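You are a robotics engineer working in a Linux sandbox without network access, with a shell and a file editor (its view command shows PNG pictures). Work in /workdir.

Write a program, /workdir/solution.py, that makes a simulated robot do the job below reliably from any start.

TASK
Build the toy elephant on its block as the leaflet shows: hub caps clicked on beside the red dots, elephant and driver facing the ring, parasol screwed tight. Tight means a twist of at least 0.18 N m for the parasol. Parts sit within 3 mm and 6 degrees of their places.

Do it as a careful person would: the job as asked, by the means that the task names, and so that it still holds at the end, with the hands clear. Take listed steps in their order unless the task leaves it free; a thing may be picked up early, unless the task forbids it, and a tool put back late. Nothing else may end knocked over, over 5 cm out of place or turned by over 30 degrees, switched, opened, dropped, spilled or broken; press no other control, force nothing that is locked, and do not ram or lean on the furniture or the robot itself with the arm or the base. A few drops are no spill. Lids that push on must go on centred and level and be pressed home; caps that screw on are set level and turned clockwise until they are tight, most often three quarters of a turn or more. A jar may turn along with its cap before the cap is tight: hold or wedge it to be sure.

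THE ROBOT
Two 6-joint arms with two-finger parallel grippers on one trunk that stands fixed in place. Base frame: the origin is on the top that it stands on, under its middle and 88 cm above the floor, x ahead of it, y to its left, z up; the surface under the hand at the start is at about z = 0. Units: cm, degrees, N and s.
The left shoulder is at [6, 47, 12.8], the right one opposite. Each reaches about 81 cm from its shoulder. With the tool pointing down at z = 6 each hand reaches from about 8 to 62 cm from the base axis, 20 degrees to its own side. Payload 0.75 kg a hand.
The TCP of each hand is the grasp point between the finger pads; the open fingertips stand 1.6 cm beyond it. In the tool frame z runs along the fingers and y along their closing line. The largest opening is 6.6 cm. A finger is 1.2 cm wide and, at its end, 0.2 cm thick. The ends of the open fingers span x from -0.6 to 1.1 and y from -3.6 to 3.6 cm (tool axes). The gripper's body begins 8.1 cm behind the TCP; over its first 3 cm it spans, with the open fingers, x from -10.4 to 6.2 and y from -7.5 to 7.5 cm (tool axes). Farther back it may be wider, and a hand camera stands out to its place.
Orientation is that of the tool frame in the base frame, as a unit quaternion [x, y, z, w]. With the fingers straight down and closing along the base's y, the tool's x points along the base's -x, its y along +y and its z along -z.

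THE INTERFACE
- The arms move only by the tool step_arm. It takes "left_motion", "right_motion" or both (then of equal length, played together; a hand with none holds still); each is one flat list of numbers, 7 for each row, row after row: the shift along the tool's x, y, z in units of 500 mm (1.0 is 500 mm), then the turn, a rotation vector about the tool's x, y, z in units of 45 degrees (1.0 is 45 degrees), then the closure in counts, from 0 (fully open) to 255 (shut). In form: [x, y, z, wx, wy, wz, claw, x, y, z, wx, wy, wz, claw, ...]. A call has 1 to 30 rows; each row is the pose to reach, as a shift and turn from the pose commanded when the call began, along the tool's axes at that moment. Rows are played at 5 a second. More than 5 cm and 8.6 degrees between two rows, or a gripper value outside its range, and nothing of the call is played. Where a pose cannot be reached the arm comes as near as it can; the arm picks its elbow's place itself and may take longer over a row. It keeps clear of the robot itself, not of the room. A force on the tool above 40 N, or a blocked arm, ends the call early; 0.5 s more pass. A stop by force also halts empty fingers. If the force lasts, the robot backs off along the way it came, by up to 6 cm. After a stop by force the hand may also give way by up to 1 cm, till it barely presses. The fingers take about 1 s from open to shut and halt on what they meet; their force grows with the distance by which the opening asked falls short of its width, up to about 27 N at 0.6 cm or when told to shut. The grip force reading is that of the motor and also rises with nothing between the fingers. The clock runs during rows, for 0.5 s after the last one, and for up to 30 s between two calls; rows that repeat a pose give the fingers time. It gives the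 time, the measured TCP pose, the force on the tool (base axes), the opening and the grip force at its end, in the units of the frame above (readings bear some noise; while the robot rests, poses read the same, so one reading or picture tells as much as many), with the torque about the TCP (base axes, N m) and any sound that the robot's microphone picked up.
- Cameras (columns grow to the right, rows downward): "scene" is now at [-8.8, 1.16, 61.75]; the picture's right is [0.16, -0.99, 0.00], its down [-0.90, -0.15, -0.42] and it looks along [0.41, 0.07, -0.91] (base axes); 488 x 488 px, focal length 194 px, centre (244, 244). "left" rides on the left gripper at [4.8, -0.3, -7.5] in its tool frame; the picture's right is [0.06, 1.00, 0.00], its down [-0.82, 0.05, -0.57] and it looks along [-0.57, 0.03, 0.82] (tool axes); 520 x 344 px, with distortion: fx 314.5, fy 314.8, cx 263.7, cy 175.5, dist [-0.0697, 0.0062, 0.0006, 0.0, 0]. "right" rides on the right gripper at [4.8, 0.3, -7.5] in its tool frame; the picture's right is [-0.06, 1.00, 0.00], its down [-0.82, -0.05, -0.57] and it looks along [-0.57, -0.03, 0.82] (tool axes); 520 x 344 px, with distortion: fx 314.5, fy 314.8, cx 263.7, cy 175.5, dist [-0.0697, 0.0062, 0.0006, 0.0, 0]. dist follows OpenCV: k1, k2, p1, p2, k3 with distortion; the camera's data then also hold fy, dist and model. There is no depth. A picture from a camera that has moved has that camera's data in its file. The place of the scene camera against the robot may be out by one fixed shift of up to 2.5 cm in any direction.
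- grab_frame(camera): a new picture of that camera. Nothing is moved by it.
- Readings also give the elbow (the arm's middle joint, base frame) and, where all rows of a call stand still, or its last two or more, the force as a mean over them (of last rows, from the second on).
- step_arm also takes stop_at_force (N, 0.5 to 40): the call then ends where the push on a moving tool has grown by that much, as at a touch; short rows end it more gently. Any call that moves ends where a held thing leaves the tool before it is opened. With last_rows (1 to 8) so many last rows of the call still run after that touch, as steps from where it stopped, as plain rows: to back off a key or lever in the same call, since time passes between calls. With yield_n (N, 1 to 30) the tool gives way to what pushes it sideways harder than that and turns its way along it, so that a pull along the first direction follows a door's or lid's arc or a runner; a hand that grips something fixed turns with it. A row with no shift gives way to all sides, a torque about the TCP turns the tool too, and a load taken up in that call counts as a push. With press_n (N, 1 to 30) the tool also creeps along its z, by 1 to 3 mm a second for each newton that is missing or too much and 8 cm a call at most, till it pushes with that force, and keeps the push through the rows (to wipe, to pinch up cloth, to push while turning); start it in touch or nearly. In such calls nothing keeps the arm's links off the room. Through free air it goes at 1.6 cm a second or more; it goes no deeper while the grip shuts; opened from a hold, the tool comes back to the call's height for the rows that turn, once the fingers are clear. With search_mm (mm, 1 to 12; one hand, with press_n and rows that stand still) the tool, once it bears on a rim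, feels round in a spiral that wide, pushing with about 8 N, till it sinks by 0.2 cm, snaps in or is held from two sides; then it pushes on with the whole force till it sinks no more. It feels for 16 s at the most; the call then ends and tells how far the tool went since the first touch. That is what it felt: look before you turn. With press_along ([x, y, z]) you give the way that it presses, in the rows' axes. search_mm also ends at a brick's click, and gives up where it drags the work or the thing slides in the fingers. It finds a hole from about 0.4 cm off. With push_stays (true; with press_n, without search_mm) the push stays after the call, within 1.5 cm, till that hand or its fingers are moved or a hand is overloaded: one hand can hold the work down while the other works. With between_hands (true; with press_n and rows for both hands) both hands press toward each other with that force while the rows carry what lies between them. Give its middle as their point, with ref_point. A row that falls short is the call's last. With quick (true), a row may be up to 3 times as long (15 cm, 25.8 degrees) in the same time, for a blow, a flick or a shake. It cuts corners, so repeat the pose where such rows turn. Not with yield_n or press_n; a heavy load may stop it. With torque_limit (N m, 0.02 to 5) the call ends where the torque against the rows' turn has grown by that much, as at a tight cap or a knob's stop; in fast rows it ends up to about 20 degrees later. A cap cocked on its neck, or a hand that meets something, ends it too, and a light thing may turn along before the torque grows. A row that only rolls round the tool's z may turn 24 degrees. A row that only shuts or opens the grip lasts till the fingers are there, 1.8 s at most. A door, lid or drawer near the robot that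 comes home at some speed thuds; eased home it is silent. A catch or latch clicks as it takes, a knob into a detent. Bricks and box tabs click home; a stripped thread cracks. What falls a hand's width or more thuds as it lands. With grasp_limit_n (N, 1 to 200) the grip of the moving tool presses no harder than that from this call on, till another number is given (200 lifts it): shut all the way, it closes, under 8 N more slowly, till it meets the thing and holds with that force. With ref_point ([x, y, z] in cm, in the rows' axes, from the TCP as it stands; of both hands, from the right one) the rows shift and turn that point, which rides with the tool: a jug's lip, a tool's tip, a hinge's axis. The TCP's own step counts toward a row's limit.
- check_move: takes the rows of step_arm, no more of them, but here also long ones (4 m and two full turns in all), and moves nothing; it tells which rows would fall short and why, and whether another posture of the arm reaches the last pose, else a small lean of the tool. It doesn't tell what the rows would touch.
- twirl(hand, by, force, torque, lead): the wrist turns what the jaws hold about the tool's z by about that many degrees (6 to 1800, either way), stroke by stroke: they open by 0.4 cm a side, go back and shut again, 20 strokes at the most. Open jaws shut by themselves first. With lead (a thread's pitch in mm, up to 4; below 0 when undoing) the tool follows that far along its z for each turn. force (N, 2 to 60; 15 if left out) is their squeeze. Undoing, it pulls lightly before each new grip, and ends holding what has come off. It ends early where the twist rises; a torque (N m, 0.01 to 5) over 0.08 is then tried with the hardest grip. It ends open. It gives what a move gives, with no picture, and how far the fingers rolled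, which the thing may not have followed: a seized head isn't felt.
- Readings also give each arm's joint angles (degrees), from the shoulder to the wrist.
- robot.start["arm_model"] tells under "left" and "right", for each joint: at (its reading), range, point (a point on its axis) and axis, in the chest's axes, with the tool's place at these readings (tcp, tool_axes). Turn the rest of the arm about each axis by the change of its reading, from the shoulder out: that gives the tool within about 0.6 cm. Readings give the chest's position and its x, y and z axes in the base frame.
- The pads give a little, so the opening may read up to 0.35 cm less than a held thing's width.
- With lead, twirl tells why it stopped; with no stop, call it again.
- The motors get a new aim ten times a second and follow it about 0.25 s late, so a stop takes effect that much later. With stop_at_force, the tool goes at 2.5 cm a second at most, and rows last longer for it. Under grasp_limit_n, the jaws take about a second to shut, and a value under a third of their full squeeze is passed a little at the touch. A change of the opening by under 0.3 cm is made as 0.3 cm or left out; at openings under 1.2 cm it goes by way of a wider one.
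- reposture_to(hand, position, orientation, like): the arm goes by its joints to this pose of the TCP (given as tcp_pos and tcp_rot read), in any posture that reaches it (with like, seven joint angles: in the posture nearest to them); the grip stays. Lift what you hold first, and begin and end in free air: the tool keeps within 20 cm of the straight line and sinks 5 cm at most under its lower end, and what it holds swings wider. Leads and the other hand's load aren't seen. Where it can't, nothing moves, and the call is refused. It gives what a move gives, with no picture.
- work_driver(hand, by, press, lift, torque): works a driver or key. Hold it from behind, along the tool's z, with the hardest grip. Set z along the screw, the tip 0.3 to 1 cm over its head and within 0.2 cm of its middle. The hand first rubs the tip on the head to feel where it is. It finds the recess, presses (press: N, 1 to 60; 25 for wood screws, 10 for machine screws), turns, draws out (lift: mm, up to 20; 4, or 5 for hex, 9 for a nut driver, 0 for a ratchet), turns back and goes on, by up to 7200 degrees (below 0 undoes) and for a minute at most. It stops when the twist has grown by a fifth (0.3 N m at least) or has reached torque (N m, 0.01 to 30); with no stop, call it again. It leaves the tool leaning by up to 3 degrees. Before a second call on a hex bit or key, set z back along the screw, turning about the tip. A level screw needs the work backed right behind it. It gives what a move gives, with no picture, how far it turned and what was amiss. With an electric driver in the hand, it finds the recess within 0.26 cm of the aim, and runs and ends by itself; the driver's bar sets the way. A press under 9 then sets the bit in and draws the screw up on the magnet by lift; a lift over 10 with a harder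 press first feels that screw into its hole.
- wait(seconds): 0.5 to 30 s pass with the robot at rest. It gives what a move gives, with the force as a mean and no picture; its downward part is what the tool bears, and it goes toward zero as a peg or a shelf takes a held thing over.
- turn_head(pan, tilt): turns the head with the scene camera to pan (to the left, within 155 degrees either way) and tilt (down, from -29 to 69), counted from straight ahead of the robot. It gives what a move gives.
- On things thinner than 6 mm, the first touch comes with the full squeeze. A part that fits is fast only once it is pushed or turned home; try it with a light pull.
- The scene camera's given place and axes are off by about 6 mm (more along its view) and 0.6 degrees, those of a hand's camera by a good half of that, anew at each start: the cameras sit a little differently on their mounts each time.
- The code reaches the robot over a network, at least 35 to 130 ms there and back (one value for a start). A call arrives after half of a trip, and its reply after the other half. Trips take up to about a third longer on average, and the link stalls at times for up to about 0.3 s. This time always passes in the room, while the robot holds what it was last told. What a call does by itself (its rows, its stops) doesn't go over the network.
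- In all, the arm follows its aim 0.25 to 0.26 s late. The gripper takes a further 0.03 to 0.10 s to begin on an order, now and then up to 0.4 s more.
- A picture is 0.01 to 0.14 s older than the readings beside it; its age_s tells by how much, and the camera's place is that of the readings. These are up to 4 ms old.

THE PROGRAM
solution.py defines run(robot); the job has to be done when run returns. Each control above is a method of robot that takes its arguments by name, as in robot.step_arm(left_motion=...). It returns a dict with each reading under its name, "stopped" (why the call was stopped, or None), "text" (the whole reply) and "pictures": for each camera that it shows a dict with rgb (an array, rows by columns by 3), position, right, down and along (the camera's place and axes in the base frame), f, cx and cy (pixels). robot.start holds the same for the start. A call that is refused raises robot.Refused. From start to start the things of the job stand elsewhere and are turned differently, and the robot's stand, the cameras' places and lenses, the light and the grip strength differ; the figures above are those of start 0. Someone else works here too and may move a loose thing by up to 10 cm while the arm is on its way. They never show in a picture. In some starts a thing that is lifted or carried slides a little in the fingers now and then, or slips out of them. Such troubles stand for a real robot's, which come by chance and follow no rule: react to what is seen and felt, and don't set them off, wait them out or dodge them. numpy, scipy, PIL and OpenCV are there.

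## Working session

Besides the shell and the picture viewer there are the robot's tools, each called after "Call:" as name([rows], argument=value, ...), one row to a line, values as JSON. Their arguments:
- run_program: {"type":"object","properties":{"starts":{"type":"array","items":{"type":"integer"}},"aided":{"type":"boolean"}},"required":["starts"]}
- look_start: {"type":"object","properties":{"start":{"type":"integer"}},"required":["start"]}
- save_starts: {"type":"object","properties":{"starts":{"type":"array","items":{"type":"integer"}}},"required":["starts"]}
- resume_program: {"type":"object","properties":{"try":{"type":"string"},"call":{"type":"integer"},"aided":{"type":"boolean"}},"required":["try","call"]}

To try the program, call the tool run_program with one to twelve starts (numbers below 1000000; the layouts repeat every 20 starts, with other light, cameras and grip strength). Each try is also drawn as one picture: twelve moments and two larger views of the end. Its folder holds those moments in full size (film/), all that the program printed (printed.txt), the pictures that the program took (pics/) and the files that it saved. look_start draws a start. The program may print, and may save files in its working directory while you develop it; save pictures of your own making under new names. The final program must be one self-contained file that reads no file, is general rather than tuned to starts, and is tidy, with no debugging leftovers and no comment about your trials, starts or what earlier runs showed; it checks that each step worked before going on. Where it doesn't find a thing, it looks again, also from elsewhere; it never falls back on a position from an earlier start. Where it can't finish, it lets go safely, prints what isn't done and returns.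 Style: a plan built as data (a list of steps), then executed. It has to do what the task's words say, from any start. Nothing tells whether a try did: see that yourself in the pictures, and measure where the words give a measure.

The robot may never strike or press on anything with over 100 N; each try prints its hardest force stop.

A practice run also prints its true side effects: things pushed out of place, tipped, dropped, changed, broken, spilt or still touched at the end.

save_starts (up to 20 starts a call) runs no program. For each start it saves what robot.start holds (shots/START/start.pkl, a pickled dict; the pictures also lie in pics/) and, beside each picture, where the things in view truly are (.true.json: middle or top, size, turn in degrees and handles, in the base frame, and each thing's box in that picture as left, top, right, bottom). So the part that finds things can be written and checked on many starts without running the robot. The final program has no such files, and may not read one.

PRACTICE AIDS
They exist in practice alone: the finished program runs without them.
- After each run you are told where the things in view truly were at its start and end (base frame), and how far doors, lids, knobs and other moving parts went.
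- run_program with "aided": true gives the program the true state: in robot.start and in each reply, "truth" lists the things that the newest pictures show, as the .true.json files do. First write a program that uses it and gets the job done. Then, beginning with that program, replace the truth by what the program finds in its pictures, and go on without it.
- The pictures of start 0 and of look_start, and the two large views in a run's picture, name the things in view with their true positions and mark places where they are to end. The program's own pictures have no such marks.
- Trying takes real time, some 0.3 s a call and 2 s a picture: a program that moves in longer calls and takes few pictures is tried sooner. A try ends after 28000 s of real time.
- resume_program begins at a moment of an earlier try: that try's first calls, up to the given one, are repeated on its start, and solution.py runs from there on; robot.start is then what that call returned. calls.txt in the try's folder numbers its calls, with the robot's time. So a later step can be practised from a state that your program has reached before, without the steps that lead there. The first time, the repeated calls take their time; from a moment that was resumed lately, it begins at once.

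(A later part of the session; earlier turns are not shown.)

```bash
cd /workdir; ls src dev runs | head -100; wc -l src/*
```

```text
dev:
an1.py
an2.py
an3.py
ba.py
base0.py
build.py
crop.py
dry.py
dryall.sh
ent.py
fit1.pkl
fit1.py
fric.py
gba.py
hooks.py
kin0.py
kinerr.py
kinfit.py
lg.sh
lib.py
m_cart.py
m_finger.py
mk.py
ov.sh
plot.py
refine.py
replay.py
shape0.pkl
sheet.py
show.py
stiff.py
sub.py
t_search.py
topview.py
tr.py
truescene.py
tune.py
x_feel.py
x_hyst.py
x_job.py
x_leaf.py
x_reach.py
x_settle.py
x_survey.py
x_torque.py
zoom.py

runs:
002_start1
003_start1
004_start1
005_start1
005_start21
005_start41
006_start0
006_start21
006_start41
007_start1
007_start21
008_start1
008_start22
009_start1
009_start22
010_start1
011_start1
012_start12
012_start3
013_start3
014_start0
014_start3
015_start3
016_start3
017_start11
017_start2
017_start4
018_start3
019_start4
020_start4
021_start3
022_start3
023_start11
024_start11
025_start11
026_start11
027_start23
027_start25
027_start26
027_start31
028_start25
029_start1
029_start13
029_start18
029_start7
030_start2
031_start40
031_start45
031_start46
031_start47
031_start49
    96 src/a_geometry.py
   118 src/b_shapes.py
    65 src/c_kinematics.py
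   158 src/c_models.py
   240 src/d_vision.py
   186 src/e_belief.py
   224 src/f_scene.py
   337 src/g_hand.py
   150 src/h_eyes.py
    85 src/i_grips.py
   182 src/j_handling.py
   270 src/k_builder.py
   132 src/l_builder.py
    20 src/m_plan.py
  2263 total
```

```bash
cd /workdir; cat src/a_* src/b_* src/c_*
```

```text
import heapq
from collections import Counter, namedtuple
from contextlib import suppress
from functools import cached_property, lru_cache
from itertools import chain, islice, product

import cv2
import numpy as np
from scipy.linalg import block_diag
from scipy.spatial import cKDTree
from scipy.spatial.transform import Rotation

# ---------------------------------------------------------------- geometry
# Lengths are in cm and angles in degrees. A pose is a 4 x 4 matrix.

X, Y, Z = np.eye(3)
inv = np.linalg.inv
norm = np.linalg.norm


def unit(v):
    v = np.asarray(v, float)
    return v / norm(v)


def shift(x, y=None, z=None):
    pose = np.eye(4)
    pose[:3, 3] = x if y is None else (x, y, z)
    return pose


def turn(rotvec):
    pose = np.eye(4)
    pose[:3, :3] = cv2.Rodrigues(np.radians(np.asarray(rotvec, float)))[0]
    return pose


def rx(angle):
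    return turn(X * angle)


def ry(angle):
    return turn(Y * angle)


def rz(angle):
    return turn(Z * angle)


def nudge(twist):
    """The pose of a shift (first three numbers) and a rotation vector (last three)."""
    pose = turn(twist[3:6])
    pose[:3, 3] = twist[:3]
    return pose


def twist_of(pose):
    return np.r_[pose[:3, 3], Rotation.from_matrix(pose[:3, :3]).as_rotvec(degrees=True)]


def frame(origin, z, x):
    """The pose at origin with this z axis and its x axis as near to x as can be."""
    z = unit(z)
    x = unit(np.asarray(x, float) - z * np.dot(x, z))
    pose = shift(origin)
    pose[:3, :3] = np.column_stack([x, np.cross(z, x), z])
    return pose


def apply(pose, points):
    return np.asarray(points, float) @ pose[:3, :3].T + pose[:3, 3]


def about(point, rotation):
    """This rotation, carried out about a point."""
    return shift(point) @ rotation @ shift(-np.asarray(point, float))


def heading(v):
    return np.degrees(np.arctan2(v[1], v[0]))


def angle_between(a, b):
    return np.degrees(np.arctan2(norm(np.cross(a, b)), np.dot(a, b)))


def wrap(angle):
    return (angle + 180) % 360 - 180


def turn_onto(a, b):
    """The smallest rotation that takes direction a to direction b."""
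    axis = np.cross(a, b)
    return turn(axis / max(norm(axis), 1e-12) * angle_between(a, b))


# ---------------------------------------------------------------- shapes

BRASS, WOOD, RED, GREEN, WHITE, BLACK, HOLE, TABLE = range(8)
Solid = namedtuple("Solid", "vertices faces colour weight")


def loft(rings, colour=BRASS, weight=1.0, closed=False):
    """A solid through rings of points, each counter-clockwise about the way to the next."""
    rings = np.asarray(rings, float)
    count, n = rings.shape[:2]
    here, ahead = np.arange(n), (np.arange(n) + 1) % n
    faces = []
    for k in range(count if closed else count - 1):
        low, high = k * n, (k + 1) % count * n
        faces += [np.c_[low + here, low + ahead, high + ahead], np.c_[low + here, high + ahead, high + here]]
    vertices = rings.reshape(-1, 3)
    if not closed:
        top = (count - 1) * n
        faces += [np.c_[ahead, here, np.full(n, count * n)], np.c_[top + here, top + ahead, np.full(n, count * n + 1)]]
        vertices = np.vstack([vertices, rings[0].mean(0), rings[-1].mean(0)])
    return Solid(vertices, np.vstack(faces), colour, weight)


def circle(count):
    a = np.arange(count) * 2 * np.pi / count
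    return np.c_[np.cos(a), np.sin(a)]


def placed(pose, solid):
    return solid._replace(vertices=apply(pose, solid.vertices))


def lathe(profile, pose=np.eye(4), sides=24, **kind):
    """A solid turned about z from (radius, height) pairs that run up its outside."""
    return placed(pose, loft([np.c_[r * circle(sides), np.full(sides, z)] for r, z in profile], **kind))


def ring(radius, thickness, pose):
    return lathe(circle(10) * thickness + (radius, 0), pose, closed=True)


def prism(outline, low, high, pose=np.eye(4), **kind):
    return placed(pose, loft([np.c_[outline, np.full(len(outline), z)] for z in (low, high)], **kind))


def box(low, high, **kind):
    (x0, y0, z0), (x1, y1, z1) = np.minimum(low, high), np.maximum(low, high)
    return prism([(x0, y0), (x1, y0), (x1, y1), (x0, y1)], z0, z1, **kind)


def egg(radii, pose, sides=24, **kind):
    a = np.linspace(0, np.pi, sides // 2 + 2)[1:-1]
    return lathe(zip(np.sin(a), -np.cos(a)), pose @ np.diag([*radii, 1]), sides, **kind)


def hose(points, radii, sides=12, **kind):
    """A bent rod through these points."""
    points = np.asarray(points, float)
    ways = np.gradient(points, axis=0)
    across = unit(np.cross(ways[0], ways[-1]))
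    section = np.c_[circle(sides), np.zeros(sides)]
    return loft([apply(frame(p, way, across), section * r) for p, way, r in zip(points, ways, radii)], **kind)


def spot(radius, pose, colour, weight=1.0):
    """A painted dot or the mouth of a hole, facing along z."""
    return lathe([(radius, -0.02), (radius, 0.004)], pose, 16, colour=colour, weight=weight)


def rounded(length, width, radius):
    a = np.radians(np.linspace(0, 90, 6))
    corner = np.c_[length / 2 - radius + radius * np.cos(a), width / 2 - radius + radius * np.sin(a)]
    half = np.vstack([corner, corner[::-1] * (-1, 1)])
    return np.vstack([half, -half])


class Shape:
    """A thing made of solids, with the edges that may show in a picture."""

    def __init__(self, *solids):
        self.solids = solids
        starts = np.cumsum([0] + [len(s.vertices) for s in solids])
        self.vertices = np.vstack([s.vertices for s in solids])
        self.faces = np.vstack([s.faces + k for s, k in zip(solids, starts)])
        corners = self.vertices[self.faces]
        normals = np.cross(corners[:, 1] - corners[:, 0], corners[:, 2] - corners[:, 0])
        self.areas = norm(normals, axis=1) / 2
        self.normals = normals / np.maximum(2 * self.areas[:, None], 1e-12)
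        self.middle = (self.vertices.min(0) + self.vertices.max(0)) / 2
        self.half = self.vertices.max(0) - self.middle
        self.radius = norm(self.vertices - self.middle, axis=1).max()
        self.centres = corners.mean(1)
        self.face_colour = np.concatenate([np.full(len(s.faces), s.colour) for s in solids])
        face_weight = np.concatenate([np.full(len(s.faces), s.weight) for s in solids])
        halves = np.stack([self.faces, np.roll(self.faces, -1, 1)], 2).reshape(-1, 2)
        order = np.argsort(halves.min(1) * len(self.vertices) + halves.max(1), kind="stable").reshape(-1, 2)
        self.edges, self.edge_faces = halves[order[:, 0]], order // 3
        first, second = self.edge_faces.T
        self.sharp = (self.normals[first] * self.normals[second]).sum(1) < np.cos(np.radians(40))
        self.edge_weight = face_weight[first]

    def facing(self, eye):
        return ((eye - self.centres) * self.normals).sum(1) > 0

    @cached_property
    def skin(self):
        """Points strewn over the surface, and their colours."""
        random = np.random.default_rng(0)
        count = int(np.clip(self.areas.sum() * 80, 6000, 40000))
        faces = random.choice(len(self.faces), count, p=self.areas / self.areas.sum())
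        shares = random.dirichlet(np.ones(3), count)
        return (self.vertices[self.faces[faces]] * shares[..., None]).sum(1), self.face_colour[faces]

    @cached_property
    def tree(self):
        return cKDTree(self.skin[0], leafsize=32, balanced_tree=False, compact_nodes=True)


# ---------------------------------------------------------------- the arms' geometry
# Joint angles are counted about the z, y, y, z, y and z axes of the links.

SIDES = ("left", "right")
SHOULDER = {"left": np.array([6, 47, 12.8]), "right": np.array([6, -47, 12.8])}
JOINT_AXES = (2, 1, 1, 2, 1, 2)
LINKS = np.array([(0, 0, 0), (5.955, 0, 30), (0, 0, 30), (0, 0, 0), (0, 0, 0), (0, 0, 19.98)])
JOINT_RANGE = np.array([(-76.5, 76.5), (-45, 70), (12, 158), (-170, 170), (8, 126), (-175, 175)])


def link_poses(side, joints):
    """The poses at the six joints and at the tool, for one or many sets of joint angles."""
    joints = np.radians(joints)
    pose, poses = shift(SHOULDER[side]), []
    for k, axis in enumerate(JOINT_AXES):
        spin = np.tile(np.eye(4), joints.shape[:-1] + (1, 1))
        a, b = (axis + 1) % 3, (axis + 2) % 3
        spin[..., a, a] = spin[..., b, b] = np.cos(joints[..., k])
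        spin[..., b, a] = np.sin(joints[..., k])
        spin[..., a, b] = -spin[..., b, a]
        poses.append(pose @ spin)
        pose = poses[-1] @ shift(LINKS[k])
    return poses + [pose]


def tool_pose(side, joints):
    return link_poses(side, joints)[-1]


def joints_for(side, pose):
    """The elbow-up joint angles for one or many tool poses; NaN beyond the arm's reach."""
    x, y, z = np.moveaxis(pose[..., :3, 3] - pose[..., :3, 2] * LINKS[5, 2] - SHOULDER[side], -1, 0)
    upper, lower, crook = norm(LINKS[1]), LINKS[2, 2], np.arctan2(LINKS[1, 0], LINKS[1, 2])
    cosine = (x * x + y * y + z * z - upper ** 2 - lower ** 2) / (2 * upper * lower)
    bend = np.arccos(np.where(abs(cosine) <= 1, cosine, np.nan))
    lean = np.arctan2(np.hypot(x, y), z) - np.arctan2(lower * np.sin(bend), upper + lower * cosine) - crook
    arm = np.degrees(np.stack([np.arctan2(y, x), lean, bend + crook, 0 * x, 0 * x, 0 * x], -1))
    wrist = np.swapaxes(tool_pose(side, arm), -1, -2)[..., :3, :3] @ pose[..., :3, :3]
    arm[..., 3] = np.degrees(np.arctan2(wrist[..., 1, 2], wrist[..., 0, 2]))
    arm[..., 4] = np.degrees(np.arccos(np.clip(wrist[..., 2, 2], -1, 1)))
    arm[..., 5] = np.degrees(np.arctan2(wrist[..., 2, 1], -wrist[..., 2, 0]))
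    return arm


def joint_room(joints):
    """How far the joints are from the nearest end of their ranges."""
    return np.nan_to_num(np.minimum(joints - JOINT_RANGE[:, 0], JOINT_RANGE[:, 1] - joints).min(-1), nan=-99)


def jacobian(side, joints):
    """The tool's shift and turn, along its own axes, for a degree of each joint."""
    *links, tool = link_poses(side, joints)
    axes = np.array([link[:3, axis] for link, axis in zip(links, JOINT_AXES)])
    arms = tool[:3, 3] - np.array([link[:3, 3] for link in links])
    return np.hstack([np.radians(np.cross(axes, arms)) @ tool[:3, :3], axes @ tool[:3, :3]]).T


def adjoint(pose):
    """Carries a small shift and turn from a pose's own axes to those that the pose is given in."""
    matrix = np.zeros((6, 6))
    matrix[:3, :3] = matrix[3:, 3:] = pose[:3, :3]
    matrix[:3, 3:] = np.radians(np.cross(pose[:3, 3], pose[:3, :3].T).T)
    return matrix


# ---------------------------------------------------------------- the things' shapes


def finger_solids(opening):
    """Both fingers in the tool's frame. Each is a loop; a row holds x, z and thickness outside, then inside."""
    loop = np.array([(-0.15, 1.60, 0.16, 0.20, -0.17, 0.55), (0.85, 1.59, 0.17, 0.22, -0.17, 0.55),
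                     (1.91, -3.88, 2.08, 1.02, -4.34, 1.68), (2.74, -4.75, 1.95, 1.91, -5.28, 1.71),
                     (2.75, -5.28, 1.92, 1.93, -5.44, 1.74), (2.41, -5.75, 1.89, 1.80, -5.58, 1.90),
                     (-2.80, -5.75, 1.93, -1.78, -5.55, 1.69), (-2.18, -3.88, 1.98, -1.12, -3.75, 1.67),
                     (-1.72, -2.65, 1.63, -0.94, -3.28, 1.56)])
    x, z = loop[:, [3, 3, 0, 0]], loop[:, [4, 4, 1, 1]]
    y = opening / 2 - 0.014 + 0.105 * (1.6 - z) + loop[:, [5, 5, 2, 2]] * (0, 1, 1, 0)
    rings = np.stack([x, y, z], -1)
    return [loft(half, BLACK, closed=True) for half in (rings, rings[:, ::-1] * (1, -1, 1))]


def cart_solids():
    """From the middle of the deck's top; x points away from the ring, y away from the red dots."""
    solids = [prism(rounded(14.0, 6.4, 0.8), -0.65, 0), ring(0.79, 0.14, shift(-7.74, 0, -0.24))]
    solids += [spot(0.35, shift(x, y, 0), HOLE) for x in (-2.31, 2.69) for y in (-1.35, 1.35)]
    for x in (-4.42, 4.42):
        solids += [spot(0.39, shift(x, -2.58, 0), RED),
                   lathe([(0.72, -3.18), (0.72, 3.18)], shift(x, 0, -1.35) @ rx(90))]
        solids += [spot(0.34, shift(x, 3.18 * end, -1.35) @ rx(-90 * end), HOLE) for end in (1, -1)]
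    return solids


def stand_solids():
    """The block that the cart rests on, in the frame of a cart that lies squarely on it."""
    return [box((-3.49, -3.36, -5.63), (3.49, 3.36, -0.65), colour=WOOD),
            *(box((-1.08, 3.36 * side, -5.63), (1.08, 4.05 * side, -0.22), colour=WOOD) for side in (1, -1))]


def wheel_solids():
    """From the hub's middle, with z along the bore."""
    return [lathe([(1.95, -0.26), (2.38, -0.26), (2.38, 0.26), (1.95, 0.26)], sides=36, closed=True),
            lathe([(0.41, -0.5), (0.7, -0.5), (0.7, 0.5), (0.41, 0.5)], closed=True)]


def axle_solids():
    """From the middle of its wheel, with z toward the tip."""
    return [wheel_solids()[0], lathe([(0.7, -0.5), (0.7, 0.5)]),
            lathe([(0.29, 0.5), (0.29, 8.05), (0.22, 8.15), (0.22, 8.75), (0.17, 8.87)], sides=16)]


def cap_solids():
    """From the middle of its mouth, with z toward the closed end."""
    return [lathe([(0.79, 0), (0.79, 0.08)]),
            lathe([(0.8, 0.08), (0.8, 1.05), (0.72, 1.24), (0.55, 1.4), (0.29, 1.53)], colour=RED),
            spot(0.29, rx(180), HOLE), spot(0.28, shift(0, 0, 1.53), BRASS)]


def rest_solids():
    """The axle rest; the axles' tips point along x."""
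    solids = [box((-6.0, -6.5, 0), (6.0, 6.5, 0.5), colour=WOOD)]
    for y in (-3.4, 3.4):
        solids += [box((-1.5, y + 0.38 * side, 0.5), (3.5, y + 0.89 * side, 3.14), colour=WOOD) for side in (1, -1)]
    return solids


def rack_solids():
    """The wheel rack; x points from the caps to the wheels."""
    return [box((-5.5, -7.0, 0), (5.5, 7.0, 0.5), colour=WOOD),
            box((1.83, -6.62, 0.5), (4.25, 6.62, 1.5), colour=WOOD),
            box((-4.43, -5.98, 0.5), (-2.07, 5.98, 2.16), colour=WOOD),
            *(box((-4.43, y + 0.66 * side, 2.16), (-2.07, y + 1.03 * side, 2.41), colour=WOOD, weight=0.3)
              for y in (-3.4, 3.4) for side in (1, -1))]


def holder_solids():
    """The parasol's block."""
    return [box((-3.0, -3.0, 0), (3.0, 3.0, 2.0), colour=WOOD), spot(0.73, shift(0, 0, 2.0), HOLE)]


def leaflet_solids():
    """The leaning leaflet; it faces along -x."""
    return [prism([(-9.65, 0.8), (9.65, 0), (5.2, 26.5)], -21.0, 21.0, rx(90), colour=WHITE)]


def elephant_solids():
    """From the soles' level under the post; x points to the tail."""
    solids = [egg((2.06, 2.47, 4.27), shift(0.02, 0, 5.49) @ ry(90), 32),
              egg((1.7, 1.76, 1.85), shift(-5.03, 0, 6.54) @ ry(90)),
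              lathe([(1.14, 7.4), (1.14, 7.83)]), lathe([(0.27, 7.83), (0.27, 9.35)], sides=12),
              lathe([(0.87, 7.9), (0.87, 8.4)], shift(-4.83, 0, 0)),
              box((-4.83 - 0.25, -0.25, 8.4), (-4.83 + 0.25, 0.25, 9.08)),
              hose([(-6.11, 0, 6.42), (-7.45, 0, 5.37), (-7.59, 0, 4.02), (-7.74, 0, 2.59), (-8.45, 0, 2.12),
                    (-9.08, 0, 2.35), (-9.44, 0, 3.21)], (1.04, 0.78, 0.62, 0.49, 0.38, 0.34, 0.31), weight=0.5),
              hose([(4.15, 0, 6.15), (4.85, 0, 5.2), (4.81, 0, 2.85)], (0.16, 0.17, 0.22), weight=0.3)]
    for side in (1, -1):
        solids += [egg((1.64, 1.18, 0.2), shift(-3.92, 2.16 * side, 6.32) @ rz(32.0 * side) @ ry(90) @ rx(90),
                       weight=0.5),
                   hose([(-6.09, 0.94 * side, 5.52), (-6.88, 1.23 * side, 4.77), (-7.81, 1.31 * side, 4.63)],
                        (0.24, 0.19, 0.08), colour=WHITE, weight=0.3)]
        for x in (-2.5, 2.5):
            solids += [lathe([(0.87, 0), (0.87, 0.46), (0.78, 0.72), (0.83, 0.9), (0.72, 1.24), (0.82, 2.94),
                              (1.03, 4.65)], shift(x, 1.35 * side, 0), 16),
                       lathe([(0.24, -0.5), (0.29, -0.41), (0.29, 0)], shift(x, 1.35 * side, 0), 12)]
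    return solids


def saddle_solids():
    """From the lower end of its hole; the flaps hang down on either side of x."""
    half = np.array([(2.8, -2.93, 2.6, -2.93), (2.8, -1.04, 2.6, -1.15), (1.39, 0.23, 1.3, 0)])
    rings = [[(-2.0, v, w), (2.0, v, w), (2.0, y, z), (-2.0, y, z)]
             for y, z, v, w in np.vstack([half, half[::-1] * (-1, 1, -1, 1)])]
    return [loft(rings, RED), spot(0.34, shift(0, 0, 0.23), HOLE),
            *(box((-2.0, 2.6 * side, -3.2), (2.0, 2.8 * side, -2.93), weight=0.5) for side in (1, -1))]


def seat_solids():
    """From the middle of its underside."""
    return [lathe([(0.34, 0), (1.3, 0), (1.85, 0.32), (1.88, 1.7), (2.07, 1.77), (2.09, 1.97), (1.69, 1.97),
                   (1.68, 0.35), (0.34, 0.35)], sides=36, closed=True)]


def driver_solids():
    """From the middle of its underside; it faces along -x."""
    return [lathe([(0.83, 0), (0.83, 0.9)]),
            lathe([(0.82, 0.9), (0.61, 1.26), (0.59, 1.5), (0.75, 2.12), (0.72, 2.31), (0.52, 2.57), (0.3, 2.72)],
                  colour=GREEN),
            egg((0.52, 0.52, 0.54), shift(0, 0, 3.1), 16),
            egg((0.7, 0.7, 0.4), shift(0, 0, 3.55), colour=WHITE),
            hose([(-0.55, -0.68, 0.44), (-1.15, -0.66, 0.48), (-1.28, -0.33, 0.45), (-1.28, 0.33, 0.45),
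                  (-1.15, 0.66, 0.48), (-0.55, 0.68, 0.44)], [0.26] * 6, weight=0.7),
            *(hose([(-0.05, 0.74 * side, 2.22), (-0.6, 0.89 * side, 1.64), (-1.24, 0.33 * side, 1.72)], [0.17] * 3,
                   weight=0.7) for side in (1, -1))]


def parasol_solids():
    """From the mouth of its sleeve."""
    return [lathe([(0.6, 0), (0.6, 1.37), (0.3, 1.78), (0.3, 4.78)], sides=16),
            lathe([(2.4, 4.78), (2.4, 5.62)], sides=36),
            lathe([(2.4, 5.62), (1.99, 6.05), (1.33, 6.49), (0.31, 6.76)], sides=36, colour=GREEN),
            lathe([(0.24, 6.76), (0.3, 7.25), (0.05, 7.85)], sides=12, weight=0.3)]


def hand_solids():
    """The gripper's rail, motor and cameras, in the tool's frame."""
    return [box((-2.5, -7.5, -10.2), (2.5, 7.5, -7.2), colour=BLACK),
            box((-3.0, -3.0, -23.0), (3.0, 3.0, -10.2), colour=BLACK),
            box((-10.6, -2.3, -14.0), (-3.0, 2.3, -10.0), colour=BLACK),
            box((4.2, -1.2, -9.6), (6.3, 1.2, -7.4), colour=BLACK)]


def mast_solids():
    """The robot's mast and the feet of its arms, in the base frame."""
    return [lathe([(4.9, 0), (4.9, 4.5), (3.6, 4.6), (3.2, 11.0)], colour=BLACK),
            lathe([(2.1, 0), (2.1, 36.0)], shift(0, 0, 11.0) @ ry(-13), colour=BLACK),
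            *(lathe([(10.3, 0), (10.3, 1.5), (6.5, 1.6), (6.5, 17.0)], shift(x, y, 0), colour=BLACK)
              for x, y, _ in SHOULDER.values())]


@lru_cache(maxsize=64)
def shape_of(solids, *sizes):
    return Shape(*solids(*sizes))
```

```bash
cd /workdir; cat src/g_* src/h_*
```

```text
# ---------------------------------------------------------------- moving a hand

FULL_OPENING, STAND_OFF = 6.6, 4.0
PARKED = np.array([0, -25, 100, 0, 105, 0.0])
STIFFNESS = np.array([300, 470, 640, 120, 150, 25])  # of the joints, in N cm for a degree
SWAY = spread_of(0.08, 0.2)
JITTER = spread_of(0.008, 0.04)
# Balls round the gripper's body in the tool's frame: x, y, z and radius.
HAND_BALLS = np.array([*((0, y, -8.8, 2.9) for y in (-5.6, -2.8, 0, 2.8, 5.6)), (5.2, 0, -8.4, 1.9),
                       (-4.5, 0, -11.5, 3.0), (-8.4, 0, -12.0, 3.8), (0, 0, -13, 4.0), (0, 0, -17, 4.0),
                       (0, 0, -21, 4.8)])
# The robot keeps its grippers out of upright capsules round its mast and its arms' feet: x, y, top and radius.
KEEP_OUT = [(0, 0, 12, 5.6), (7.3, 47, 3.7, 11.5), (7.3, -47, 3.7, 11.5)]


class Trouble(Exception):
    """Something did not go as it should."""


@lru_cache(maxsize=64)
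def finger_balls(opening):
    """Small balls along the edges of both fingers."""
    rings = finger_solids(opening)[0].vertices.reshape(-1, 4, 3)
    tip, root = rings[[0, 1], 2:], rings[[7, 2], 2:]
    shares = np.linspace(0, 1, 16) * np.linspace(0.4, 1, 16)
    rails = tip + (root - tip) * shares[:, None, None, None]
    points = np.concatenate([rails, rails.mean(1, keepdims=True)], 1).reshape(-1, 3)
    balls = np.vstack([np.c_[points, 0.03 * (1.6 - points[:, 2])],
                       *((x, opening / 2 + 1.7, -5.6, 1.5) for x in (-1.5, 1.5))])
    return np.vstack([balls, balls * (1, -1, 1, 1)])


@lru_cache(maxsize=64)
def shape_balls(shape):
    """Balls strewn evenly over a shape."""
    size = shape.radius / 6
    _, first = np.unique(np.round(shape.skin[0] / size), axis=0, return_index=True)
    return np.c_[shape.skin[0][first], np.full(len(first), 0.1)]


def room_among(bodies, middles, radii, most):
    """The room between each ball and the nearest of these (shape, pose) pairs, up to `most`."""
    radii = np.broadcast_to(radii, middles.shape[:-1])
    room = np.full(radii.shape, float(most))
    low, high = middles.reshape(-1, 3).min(0), middles.reshape(-1, 3).max(0)
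    for shape, pose in bodies:
        middle = apply(pose, shape.middle)
        if norm(middle - np.clip(middle, low, high)) < shape.radius + most + 5:
            points = apply(inv(pose), middles)
            near = norm(np.maximum(abs(points - shape.middle) - shape.half, 0), axis=-1) - radii < room
            distances = shape.tree.query(points[near], distance_upper_bound=most + 5, eps=0.1)[0]
            room[near] = np.minimum(room[near], distances - radii[near])
    return room


class Hand:
    """One arm with its gripper and camera."""

    def __init__(self, robot, scene, side):
        self.robot, self.scene, self.side = robot, scene, side
        self.linkage = scene.add(Linkage(side), np.diag([1.0, 1.0, 1.0, 2.2, 2.2, 2.2]) ** 2)
        self.tool = scene.add(Node(parent=self.linkage), SWAY)
        mount = inv(self.read_pose(robot.start)) @ Picture(robot.start["pictures"][side]).read_pose
        self.camera = scene.add(Camera(side, mount, self.tool), spread_of((0.2, 0.2, 0.35), 0.25))
        self.linkage.joints = joints_for(side, self.read_pose(robot.start))
        self.take_reading(robot.start)
        self.aim, self.claw, self.held, self.width = self.joints, 0, None, 0
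        self.mishaps = []
        # Friction leaves each joint this far from its aim after it has moved down, and after it has moved up.
        self.lag = np.array([(0.12, 2.0, 0.75, 0.15, 0.18, 0.17), (-0.1, 0.08, -0.02, -0.14, -0.19, -0.17)])
        scene.hands[side] = self

    @property
    def joints(self):
        return self.linkage.joints

    @property
    def fingers(self):
        return shape_of(finger_solids, self.opening)

    @property
    def other(self):
        return self.scene.hands[SIDES[1 - SIDES.index(self.side)]]

    def read_pose(self, reply):
        pose = shift(reply[f"{self.side}_tcp_pos"])
        pose[:3, :3] = Rotation.from_quat(reply[f"{self.side}_tcp_rot"]).as_matrix()
        return pose

    def take_reading(self, reply):
        self.opening = reply[f"{self.side}_opening"]
        self.force, self.torque = np.array(reply[f"{self.side}_ft_force"]), np.array(reply[f"{self.side}_torque"])
        self.take_pose(self.read_pose(reply))

    def take_pose(self, read_pose):
        joints = joints_for(self.side, read_pose)
        self.scene.fade(self.tool, np.exp(-norm(joints - self.joints) / 120), SWAY)
        self.scene.loosen(self.tool, JITTER)
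        self.linkage.joints = joints
        self.linkage.correct(0)

    def joints_to(self, pose):
        """The joint readings at which the tool truly has this pose, or these poses."""
        return joints_for(self.side, pose @ inv(self.tool.local)) - self.linkage.offsets

    def pose_at(self, joints):
        return tool_pose(self.side, joints + self.linkage.offsets) @ self.tool.local

    def call(self, method, **arguments):
        try:
            reply = getattr(self.robot, method)(**arguments)
        except self.robot.Refused as refusal:
            raise Trouble(f"the robot refused a move: {refusal}") from None
        for hand in self.scene.hands.values():
            hand.take_reading(reply)
        self.reply = reply
        self.scene.sounds += str(reply.get("heard", ""))
        return reply

    def play(self, aims, **options):
        """Plays one row for each set of joint aims; tells whether the arm went through with them."""
        aims = np.vstack([spaced(self.side, np.array([self.aim, aims[0]]), 1.0, ease=False)[1:-1], aims])
        for first in range(0, len(aims), 30):
            poses = inv(tool_pose(self.side, self.aim)) @ tool_pose(self.side, aims[first:first + 30])
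            rows = [(*twist_of(pose) / np.repeat([50, 45], 3), self.claw) for pose in poses]
            reply = self.call("step_arm", **{f"{self.side}_motion": np.ravel(rows).tolist()}, **options)
            self.aim = aims[first:first + 30][-1]
            if reply["stopped"] or any("reach" in key for key in reply):
                self.take_aim()
                self.other.take_aim()
                self.reply = reply
                return False
        return True

    def friction(self, joints):
        """The middle and the half width of the band in which the joints come to rest about their aims."""
        reach = norm((tool_pose(self.side, joints) @ (0, 0, -13, 1))[..., :2] - SHOULDER[self.side][:2], axis=-1)
        scale = 1 + np.multiply.outer(reach / 37 - 1, (0, 1, 0, 0, 0, 0))
        return scale * self.lag.mean(0), scale * (self.lag[0] - self.lag[1]) / 2

    def take_aim(self):
        """Makes the arm's aim known again, by aiming where it stands."""
        self.aim = self.joints - self.friction(self.joints)[0]
        pose = tool_pose(self.side, self.aim)
        try:
            self.call("reposture_to", hand=self.side, position=pose[:3, 3].tolist(),
                      orientation=Rotation.from_matrix(pose[:3, :3]).as_quat().tolist())
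        except Trouble:
            self.aim = self.joints

    def relax(self):
        """Stops pushing."""
        aim = self.joints - self.friction(self.joints)[0]
        self.play(spaced(self.side, np.array([self.aim, aim]), 0.3)[1:])

    def follow(self, path, pace=1.0, free=True, force=np.zeros(3), **options):
        """Moves through joint readings, each joint aimed ahead by its friction and by its share of a force."""
        path = spaced(self.side, np.vstack([self.joints, path]), pace)
        ahead = np.minimum(np.arange(1, len(path)) + 1, len(path) - 1)
        ways = np.tanh((path[ahead] - path[np.maximum(ahead - 4, 0)]) / (0.04, 0.04, 0.06, 0.12, 0.12, 0.12))
        torques = force @ self.pose_at(path[-1])[:3, :3] @ np.degrees(jacobian(self.side, path[-1])[:3])
        middle, half = self.friction(path)
        rests = path - middle + torques / STIFFNESS
        aims = rests + half * np.vstack([ways[0], ways])
        done = self.play([*aims, aims[-1], *([aims[-1], rests[-1]] if free else [])], **options)
        if done and free:
            misses = np.clip(self.joints - path[-1], -0.5, 0.5) * (abs(ways[-1]) > 0.9)
            self.lag += misses * np.where([ways[-1] < 0, ways[-1] > 0], 0.35, 0.12)
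        return done

    def line_to(self, pose, start=None):
        """Joint readings along a straight way to a pose."""
        start = self.tool.pose if start is None else start
        step = twist_of(inv(start) @ pose)
        count = int(max(norm(step[:3]) / 0.5, norm(step[3:]) / 3)) + 1
        return self.joints_to(np.array([start @ nudge(step * (k + 1) / count) for k in range(count)]))

    def glide(self, pose, pace=0.3, **options):
        path = self.line_to(pose)
        if joint_room(path).min() < 0:
            raise Trouble(f"the {self.side} hand cannot reach there")
        return self.follow(path, pace, **options)

    def error_at(self, pose, point):
        """How far a point of the tool, in cm, and the tool's axes, in degrees, are from a pose."""
        off = inv(self.tool.pose) @ pose
        return norm(apply(off, point) - point), norm(twist_of(off)[3:])

    def settle(self, pose, point=np.zeros(3), within=0.1, pace=0.3):
        """Goes straight to a pose and corrects until the readings agree."""
        for _ in range(4):
            distance, angle = self.error_at(pose, point)
            if distance < within and angle < 0.4 + 4 * within:
                break
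            if not self.glide(pose, pace):
                raise Trouble(f"the {self.side} hand met something")
        if self.error_at(pose, point)[0] > 0.8:
            raise Trouble(f"the {self.side} hand does not get to its goal")

    def grip(self, opening, limit=200):
        self.claw = int(round(255 * (1 - np.clip(opening / FULL_OPENING, 0, 1))))
        self.play([self.aim] * 3, grasp_limit_n=limit)

    # ------------------------------------------------------------ keeping clear

    def balls(self, joints, opening, load):
        """Balls round the arm and its load at many joint readings: their middles, and their radii."""
        links = link_poses(self.side, joints + self.linkage.offsets)
        tools = links[-1] @ self.tool.local
        balls = [HAND_BALLS, finger_balls(round(opening, 1))]
        if load:
            carried = shape_balls(load[0].shape)
            balls.append(np.c_[apply(load[1], carried[:, :3]), carried[:, 3]])
        balls = np.vstack(balls)
        middles = balls[:, :3] @ np.swapaxes(tools[:, :3, :3], 1, 2) + tools[:, None, :3, 3]
        elbow, wrist = links[2][:, None, :3, 3], links[4][:, None, :3, 3]
        forearm = elbow + (wrist - elbow) * np.linspace(0, 0.85, 6)[:, None]
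        return np.concatenate([middles, forearm], 1), np.r_[balls[:, 3], np.full(6, 4.8)]

    def holds(self):
        return self.held is not None and abs(self.opening - self.width) < 0.5

    def load(self):
        return (self.held, self.held.local) if self.held else None

    def clearance(self, joints, opening=None, load=None, but=(), most=3.0, alone=False):
        """The room between the arm and all else at many joint readings; up to `most`, and negative out of reach."""
        joints = np.atleast_2d(joints)
        reached = joint_room(joints) >= 0
        middles, radii = self.balls(np.where(reached[:, None], joints, PARKED),
                                    self.opening if opening is None else opening, load)
        bodies = self.scene.obstacles([*but, self.held])
        room = np.minimum(middles[..., 2] - radii, room_among(bodies, middles, radii, most))
        gripper = slice(len(HAND_BALLS) + len(finger_balls(0)))
        for *top, radius in KEEP_OUT:
            off = np.maximum(middles[:, gripper] - top, (-np.inf, -np.inf, 0))
            room[:, gripper] = np.minimum(room[:, gripper], norm(off, axis=-1) - radii[gripper] - radius)
        if not alone:
            others, other_radii = self.other.balls(self.other.joints[None], self.other.opening, None)
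            for large in (other_radii > 1, other_radii <= 1):
                distances, nearest = cKDTree(others[0, large]).query(middles, k=[1, 2, 3], distance_upper_bound=15)
                gaps = (distances - np.r_[other_radii[large], 0][nearest]).min(2) - radii
                room = np.minimum(room, gaps - 1.0)
        return np.where(reached, room.min(1), -9)

    def awkwardness(self, joints):
        """The cost of postures: it grows near the joints' ends, near full stretch, and where things went wrong."""
        room = np.nan_to_num(np.minimum(joints - JOINT_RANGE[:, 0], JOINT_RANGE[:, 1] - joints), nan=-1)
        cost = (np.maximum(1 - room / (6, 10, 36, 20, 18, 20), 0) ** 2 * (3, 3, 6, 3, 3, 3)).sum(-1)
        cost += 3 * sum(travel(joints, mishap) < 15 for mishap in self.mishaps)
        return np.where((room > (1, 3, 6, 3, 3, 3)).all(-1), cost, np.inf)

    def route(self, goal, margin=1.5):
        """A way through free air to these joint readings, as a list of such readings."""
        stops = [self.joints, goal, PARKED]
        for end in (self.joints, goal):
            pose = self.pose_at(end)
            inward = unit((SHOULDER[self.side] - pose[:3, 3]) * (1, 1, 0))
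            ways = [*(Z * up + inward * back for up, back in ((4, 0), (9, 1), (15, 4), (22, 9), (5, 7), (12, 14))),
                    -5 * pose[:3, 2], -11 * pose[:3, 2]]
            stops += list(self.joints_to(np.array([shift(way) @ pose for way in ways])))
            stops += [end + (0, -lift, 0, 0, 0, 0) for lift in (12, 30)]
        stops = np.array(stops)
        rooms = self.clearance(stops, load=self.load())
        usable = [k for k in range(len(stops)) if k < 2 or rooms[k] > margin]
        queue, reached = [(0.0, 0.0, [0])], set()
        while queue:
            _, length, way = heapq.heappop(queue)
            if way[-1] in reached or (len(way) > 1 and not self.is_clear(stops, rooms, way[-2:], margin)):
                continue
            if way[-1] == 1:
                return stops[way[1:]]
            reached.add(way[-1])
            for k in usable:
                if k not in reached:
                    total = length + travel(stops[way[-1]], stops[k]) + 5
                    heapq.heappush(queue, (total + travel(stops[k], goal), total, way + [k]))
        raise Trouble(f"the {self.side} hand finds no free way")

    def is_clear(self, stops, rooms, leg, margin):
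        """Whether a leg keeps the margin, or near its ends at least the room that they have."""
        path = spaced(self.side, stops[leg], 0.3, ease=False)
        needed = np.full(len(path), float(margin))
        for end, steps in zip(leg, (np.arange(len(path)), np.arange(len(path))[::-1])):
            needed = np.minimum(needed, min(rooms[end] - 0.05, 0.7 * rooms[end]) + 0.12 * steps)
        return all((self.clearance(path[k::4], load=self.load(), most=margin + 0.1) >= needed[k::4]).all()
                   for k in (2, 0, 1, 3) if k < len(path))

    def travel_to(self, joints, margin=1.5, opening=None):
        if opening and opening < self.opening - 0.3:
            self.grip(opening)
        if not self.follow(self.route(joints, margin), 0.75 if self.held else 1.0):
            raise Trouble(f"the {self.side} hand was stopped on its way")
        if opening and opening > self.opening + 0.3:
            self.grip(opening)

    def park(self):
        if abs(self.joints - PARKED).max() > 5:
            self.travel_to(PARKED)

    def retreat(self):
        """Opens the empty fingers and backs them out from wherever they are."""
        opening = self.widest_opening(self.tool.pose, self.opening, 0.4, [])
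        if 0.3 < self.opening < opening - 0.3:
            self.grip(opening)
        back = self.tool.pose @ shift(0, 0, -STAND_OFF)
        here, there = self.clearance(self.joints_to(np.array([self.tool.pose, back])), most=1.5)
        if there > here + 0.1:
            self.glide(back, 0.25)
        self.park()

    def widest_opening(self, pose, width, least, but):
        """The widest opening round a part with which the fingers keep clear at a pose."""
        openings = [min(width + gap, FULL_OPENING) for gap in (6, 2.6, 1.8, 1.2, 0.8, least)]
        rooms = np.array([self.clearance(self.joints_to(pose), opening, but=but, alone=True)[0] for opening in openings])
        return openings[np.argmax(rooms >= min(0.4, rooms[-1] - 0.02))]


def travel(joints, others):
    return norm((joints - others) * (1, 1, 0.8, 0.4, 0.4, 0.25), axis=-1)


def spaced(side, path, pace, ease=True):
    """A path of joint angles cut into rows; at pace 1 a row goes 3.2 cm or 6 degrees at the most."""
    counts = abs(np.diff(path, axis=0)).max(1).astype(int) + 1
    fine = np.vstack([path[:1], *(np.linspace(a, b, n + 1)[1:] for a, b, n in zip(path, path[1:], counts))])
    poses = tool_pose(side, fine)
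    lengths = np.maximum(norm(np.diff(poses[:, :3, 3], axis=0), axis=1) / 3.2,
                         np.degrees(norm(np.diff(poses[:, :3, :3], axis=0), axis=(1, 2))) / np.sqrt(2) / 6)
    run = np.r_[0, np.cumsum(lengths + 1e-9)] / pace
    speeds = np.ones(int(run[-1]) + 1 + 2 * ease)
    if ease:
        speeds = np.minimum(speeds, 0.34 * np.minimum(np.arange(len(speeds)) + 1, len(speeds) - np.arange(len(speeds))))
    marks = np.r_[0, np.cumsum(speeds)] / speeds.sum() * run[-1]
    return np.column_stack([np.interp(marks, run, column) for column in fine.T])


# ---------------------------------------------------------------- looking

DOWN = np.diag([-1.0, 1, -1, 1])


class Eyes:
    """Takes the pictures and keeps the scene true to them."""

    def __init__(self, robot, scene):
        self.robot, self.scene = robot, scene
        self.hands = list(scene.hands.values())
        self.head = scene.add(Camera("scene", np.eye(4)), spread_of(1.4, 0.5))
        self.finger_looks = dict.fromkeys(SIDES, 0)

    def picture(self, camera):
        picture = Picture(self.robot.grab_frame(camera=camera.name)["pictures"][camera.name])
        if camera is self.head:
            camera.local, camera.mount = picture.read_pose @ inv(camera.mount) @ camera.local, picture.read_pose
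        else:
            self.scene.hands[camera.name].take_pose(picture.read_pose @ inv(camera.mount))
        if camera.table_tint is None:
            camera.table_tint = picture.measure_table()
        picture.table_tint = camera.table_tint
        return picture

    def look(self, hand, slacks=None):
        """Measures all that a hand's camera shows; tells for each thing whether it was there."""
        scene, camera, slacks = self.scene, hand.camera, slacks or {}
        picture = self.last = self.picture(camera)
        if not hand.held and self.finger_looks[hand.side] < 4:
            fit, accept = scene.fit(camera, picture, hand.tool, hand.fingers, [], 0)
            if fit.share > 0.3:
                self.finger_looks[hand.side] += 1
                accept()
        seen = {}
        for thing in scene.in_view(camera, picture, 42):
            if thing.name != "leaflet":
                seen[thing] = scene.measure(camera, picture, thing, slacks.get(thing))
                if thing.fit.points > 40 and not LEAST_SHARE - 0.06 < thing.fit.share < SURE_SHARE:
                    thing.confirmed = seen[thing] or (thing.confirmed and thing.name in STEADY)
        return seen

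    def viewpoints(self, hands, point, distance, elevation, across, hidden):
        """Postures from which a hand's camera sees a point, as (hand, joints), the best first."""
        options = []
        grid = np.array(list(product(range(0, 360, 15), (-24, -12, 0, 12, 24), (1, 1.25, 1.6))))
        for hand in hands:
            mount = hand.camera.local
            poses = np.array([shift(point) @ rz(turned) @ ry(elevation + raised - 55) @ DOWN
                              @ shift(-mount[:3, 3] - mount[:3, 2] * distance * far) for turned, raised, far in grid])
            joints = hand.joints_to(poses)
            costs = hand.awkwardness(joints) + abs(grid[:, 1]) / 15 + 4 * (grid[:, 2] - 1)
            costs += 0.004 * np.nan_to_num(travel(hand.joints, joints))
            costs += 5 * ((poses @ mount)[:, :3, 2] @ across) ** 2
            options += [(cost, hand, j, pose @ mount) for cost, j, pose in zip(costs, joints, poses) if cost < np.inf]
        for _, hand, joints, camera in sorted(options, key=lambda option: option[0]):
            blockers = [(shape, inv(camera) @ hand.camera.pose @ pose)
                        for shape, pose in self.scene.bodies(hand.camera, hidden, everything=True)
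                        if shape is not hand.fingers or pose[2, 3] > 12]
            if not covered(apply(inv(camera), [point]), blockers, 0.5)[0] and hand.clearance(joints)[0] > 2.0:
                yield hand, joints

    def go_and_see(self, point, distance, elevation, across=np.zeros(3), hidden=(), hands=None):
        """Brings a free hand's camera to bear on a point, if it can across some direction; gives that hand."""
        free = [hand for hand in hands or self.hands if not hand.held]
        for hand, joints in islice(self.viewpoints(free, point, distance, elevation, across, hidden), 6):
            with suppress(Trouble):
                hand.travel_to(joints, 2.0, opening=FULL_OPENING)
                return hand
        return None

    def overview(self, tilt=58):
        """A picture of the whole table, with the hands out of the way."""
        for hand in self.hands:
            hand.park()
        if abs(self.hands[0].reply["head pan, tilt"] - np.array([0, tilt])).max() > 2:
            self.hands[0].call("turn_head", pan=0, tilt=tilt)
        return self.picture(self.head)

    def confirm(self, thing):
        """Has a close look at where a thing should be, and for it round about."""
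        view = dict(point=thing.middle, distance=19 + thing.shape.radius, elevation=55, hidden=self.scene.family(thing))
        nearest = min(self.hands, key=lambda hand: norm(SHOULDER[hand.side] - thing.middle))
        nearest.other.park()
        hand = self.go_and_see(**view, hands=[nearest])
        if not hand:
            nearest.park()
            hand = self.go_and_see(**view)
        thing.confirmed = False
        if hand:
            seen = self.look(hand, {thing: thing.on_table(thing.pose, 0.5, 10)})
            thing.confirmed |= bool(thing.parent and seen.get(thing))
            if not thing.confirmed and self.scene.search(hand.camera, self.last, thing):
                self.look(hand)
        if not thing.confirmed:
            self.scene.forget(thing)
        return thing.confirmed

    def study(self, thing):
        """Looks closely at a nearly round thing from its side, to tell which way it faces."""
        for _ in range(3):
            hand = self.go_and_see(thing.middle, 14, 60, thing.pose[:3, 0], [thing])
            if not hand or not self.look(hand, {thing: thing.on_table(thing.pose, 0.4, 5)}).get(thing):
                return
            if abs(self.scene.find_turn(hand.camera, self.last, thing)) < 30:
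                return

    def survey(self):
        """Finds everything on the table, or makes sure that it is still where it was."""
        scene = self.scene
        picture = self.overview()
        loose = [thing for thing in scene.things.values() if thing not in scene.family(scene["cart"])[1:]]
        for thing in loose:
            if thing.found and thing.parent is None and thing.name not in STEADY:
                fit = scene.fit(self.head, picture, thing, thing.shape, scene.bodies(self.head, [thing]), 0)[0]
                thing.confirmed &= fit.points < 20 or fit.share > HEAD_SHARE
        for thing in loose:
            if not thing.found and (thing.name not in NESTS or thing.name == "parasol"):
                scene.search(self.head, picture, thing)
        for thing in sorted(loose[1:], key=lambda thing: (thing.parent is not None, thing.middle[1])):
            if thing.found and not thing.confirmed:
                self.confirm(thing)
        for thing in loose:
            if not thing.found:
                self.hunt(thing)

    def hunt(self, thing):
        """Looks for a thing that is not where it was, from the head and then with the hands."""
        scene, last_place = self.scene, None if thing.new else thing.middle
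        scene.forget(thing)
        picture = self.overview()
        if scene.search(self.head, picture, thing) and (thing.name == "leaflet" or self.confirm(thing)):
            return
        taken = shadow(picture, scene.bodies(self.head), 1) | ~picture.table_area(self.head.pose)
        places = [place for place, _ in seeds(picture, self.head.pose, thing.shape, taken, None)][:3]
        grid = [np.array([x, y, 0.0]) for x in (10, 27, 44) for y in range(-38, 39, 19) if np.hypot(x, y) > 12]
        if last_place is not None:
            places = [last_place * (1, 1, 0), *places]
            grid.sort(key=lambda place: norm(place - last_place))
        for place in places + grid:
            nearest = min(self.hands, key=lambda hand: norm(SHOULDER[hand.side] - place))
            nearest.other.park()
            hand = self.go_and_see(place + Z, 30, 70, hands=[nearest])
            if hand:
                self.look(hand)
                if scene.search(hand.camera, self.last, thing) and self.confirm(thing):
                    return
        raise Trouble(f"the {thing.name} is nowhere to be seen")
```

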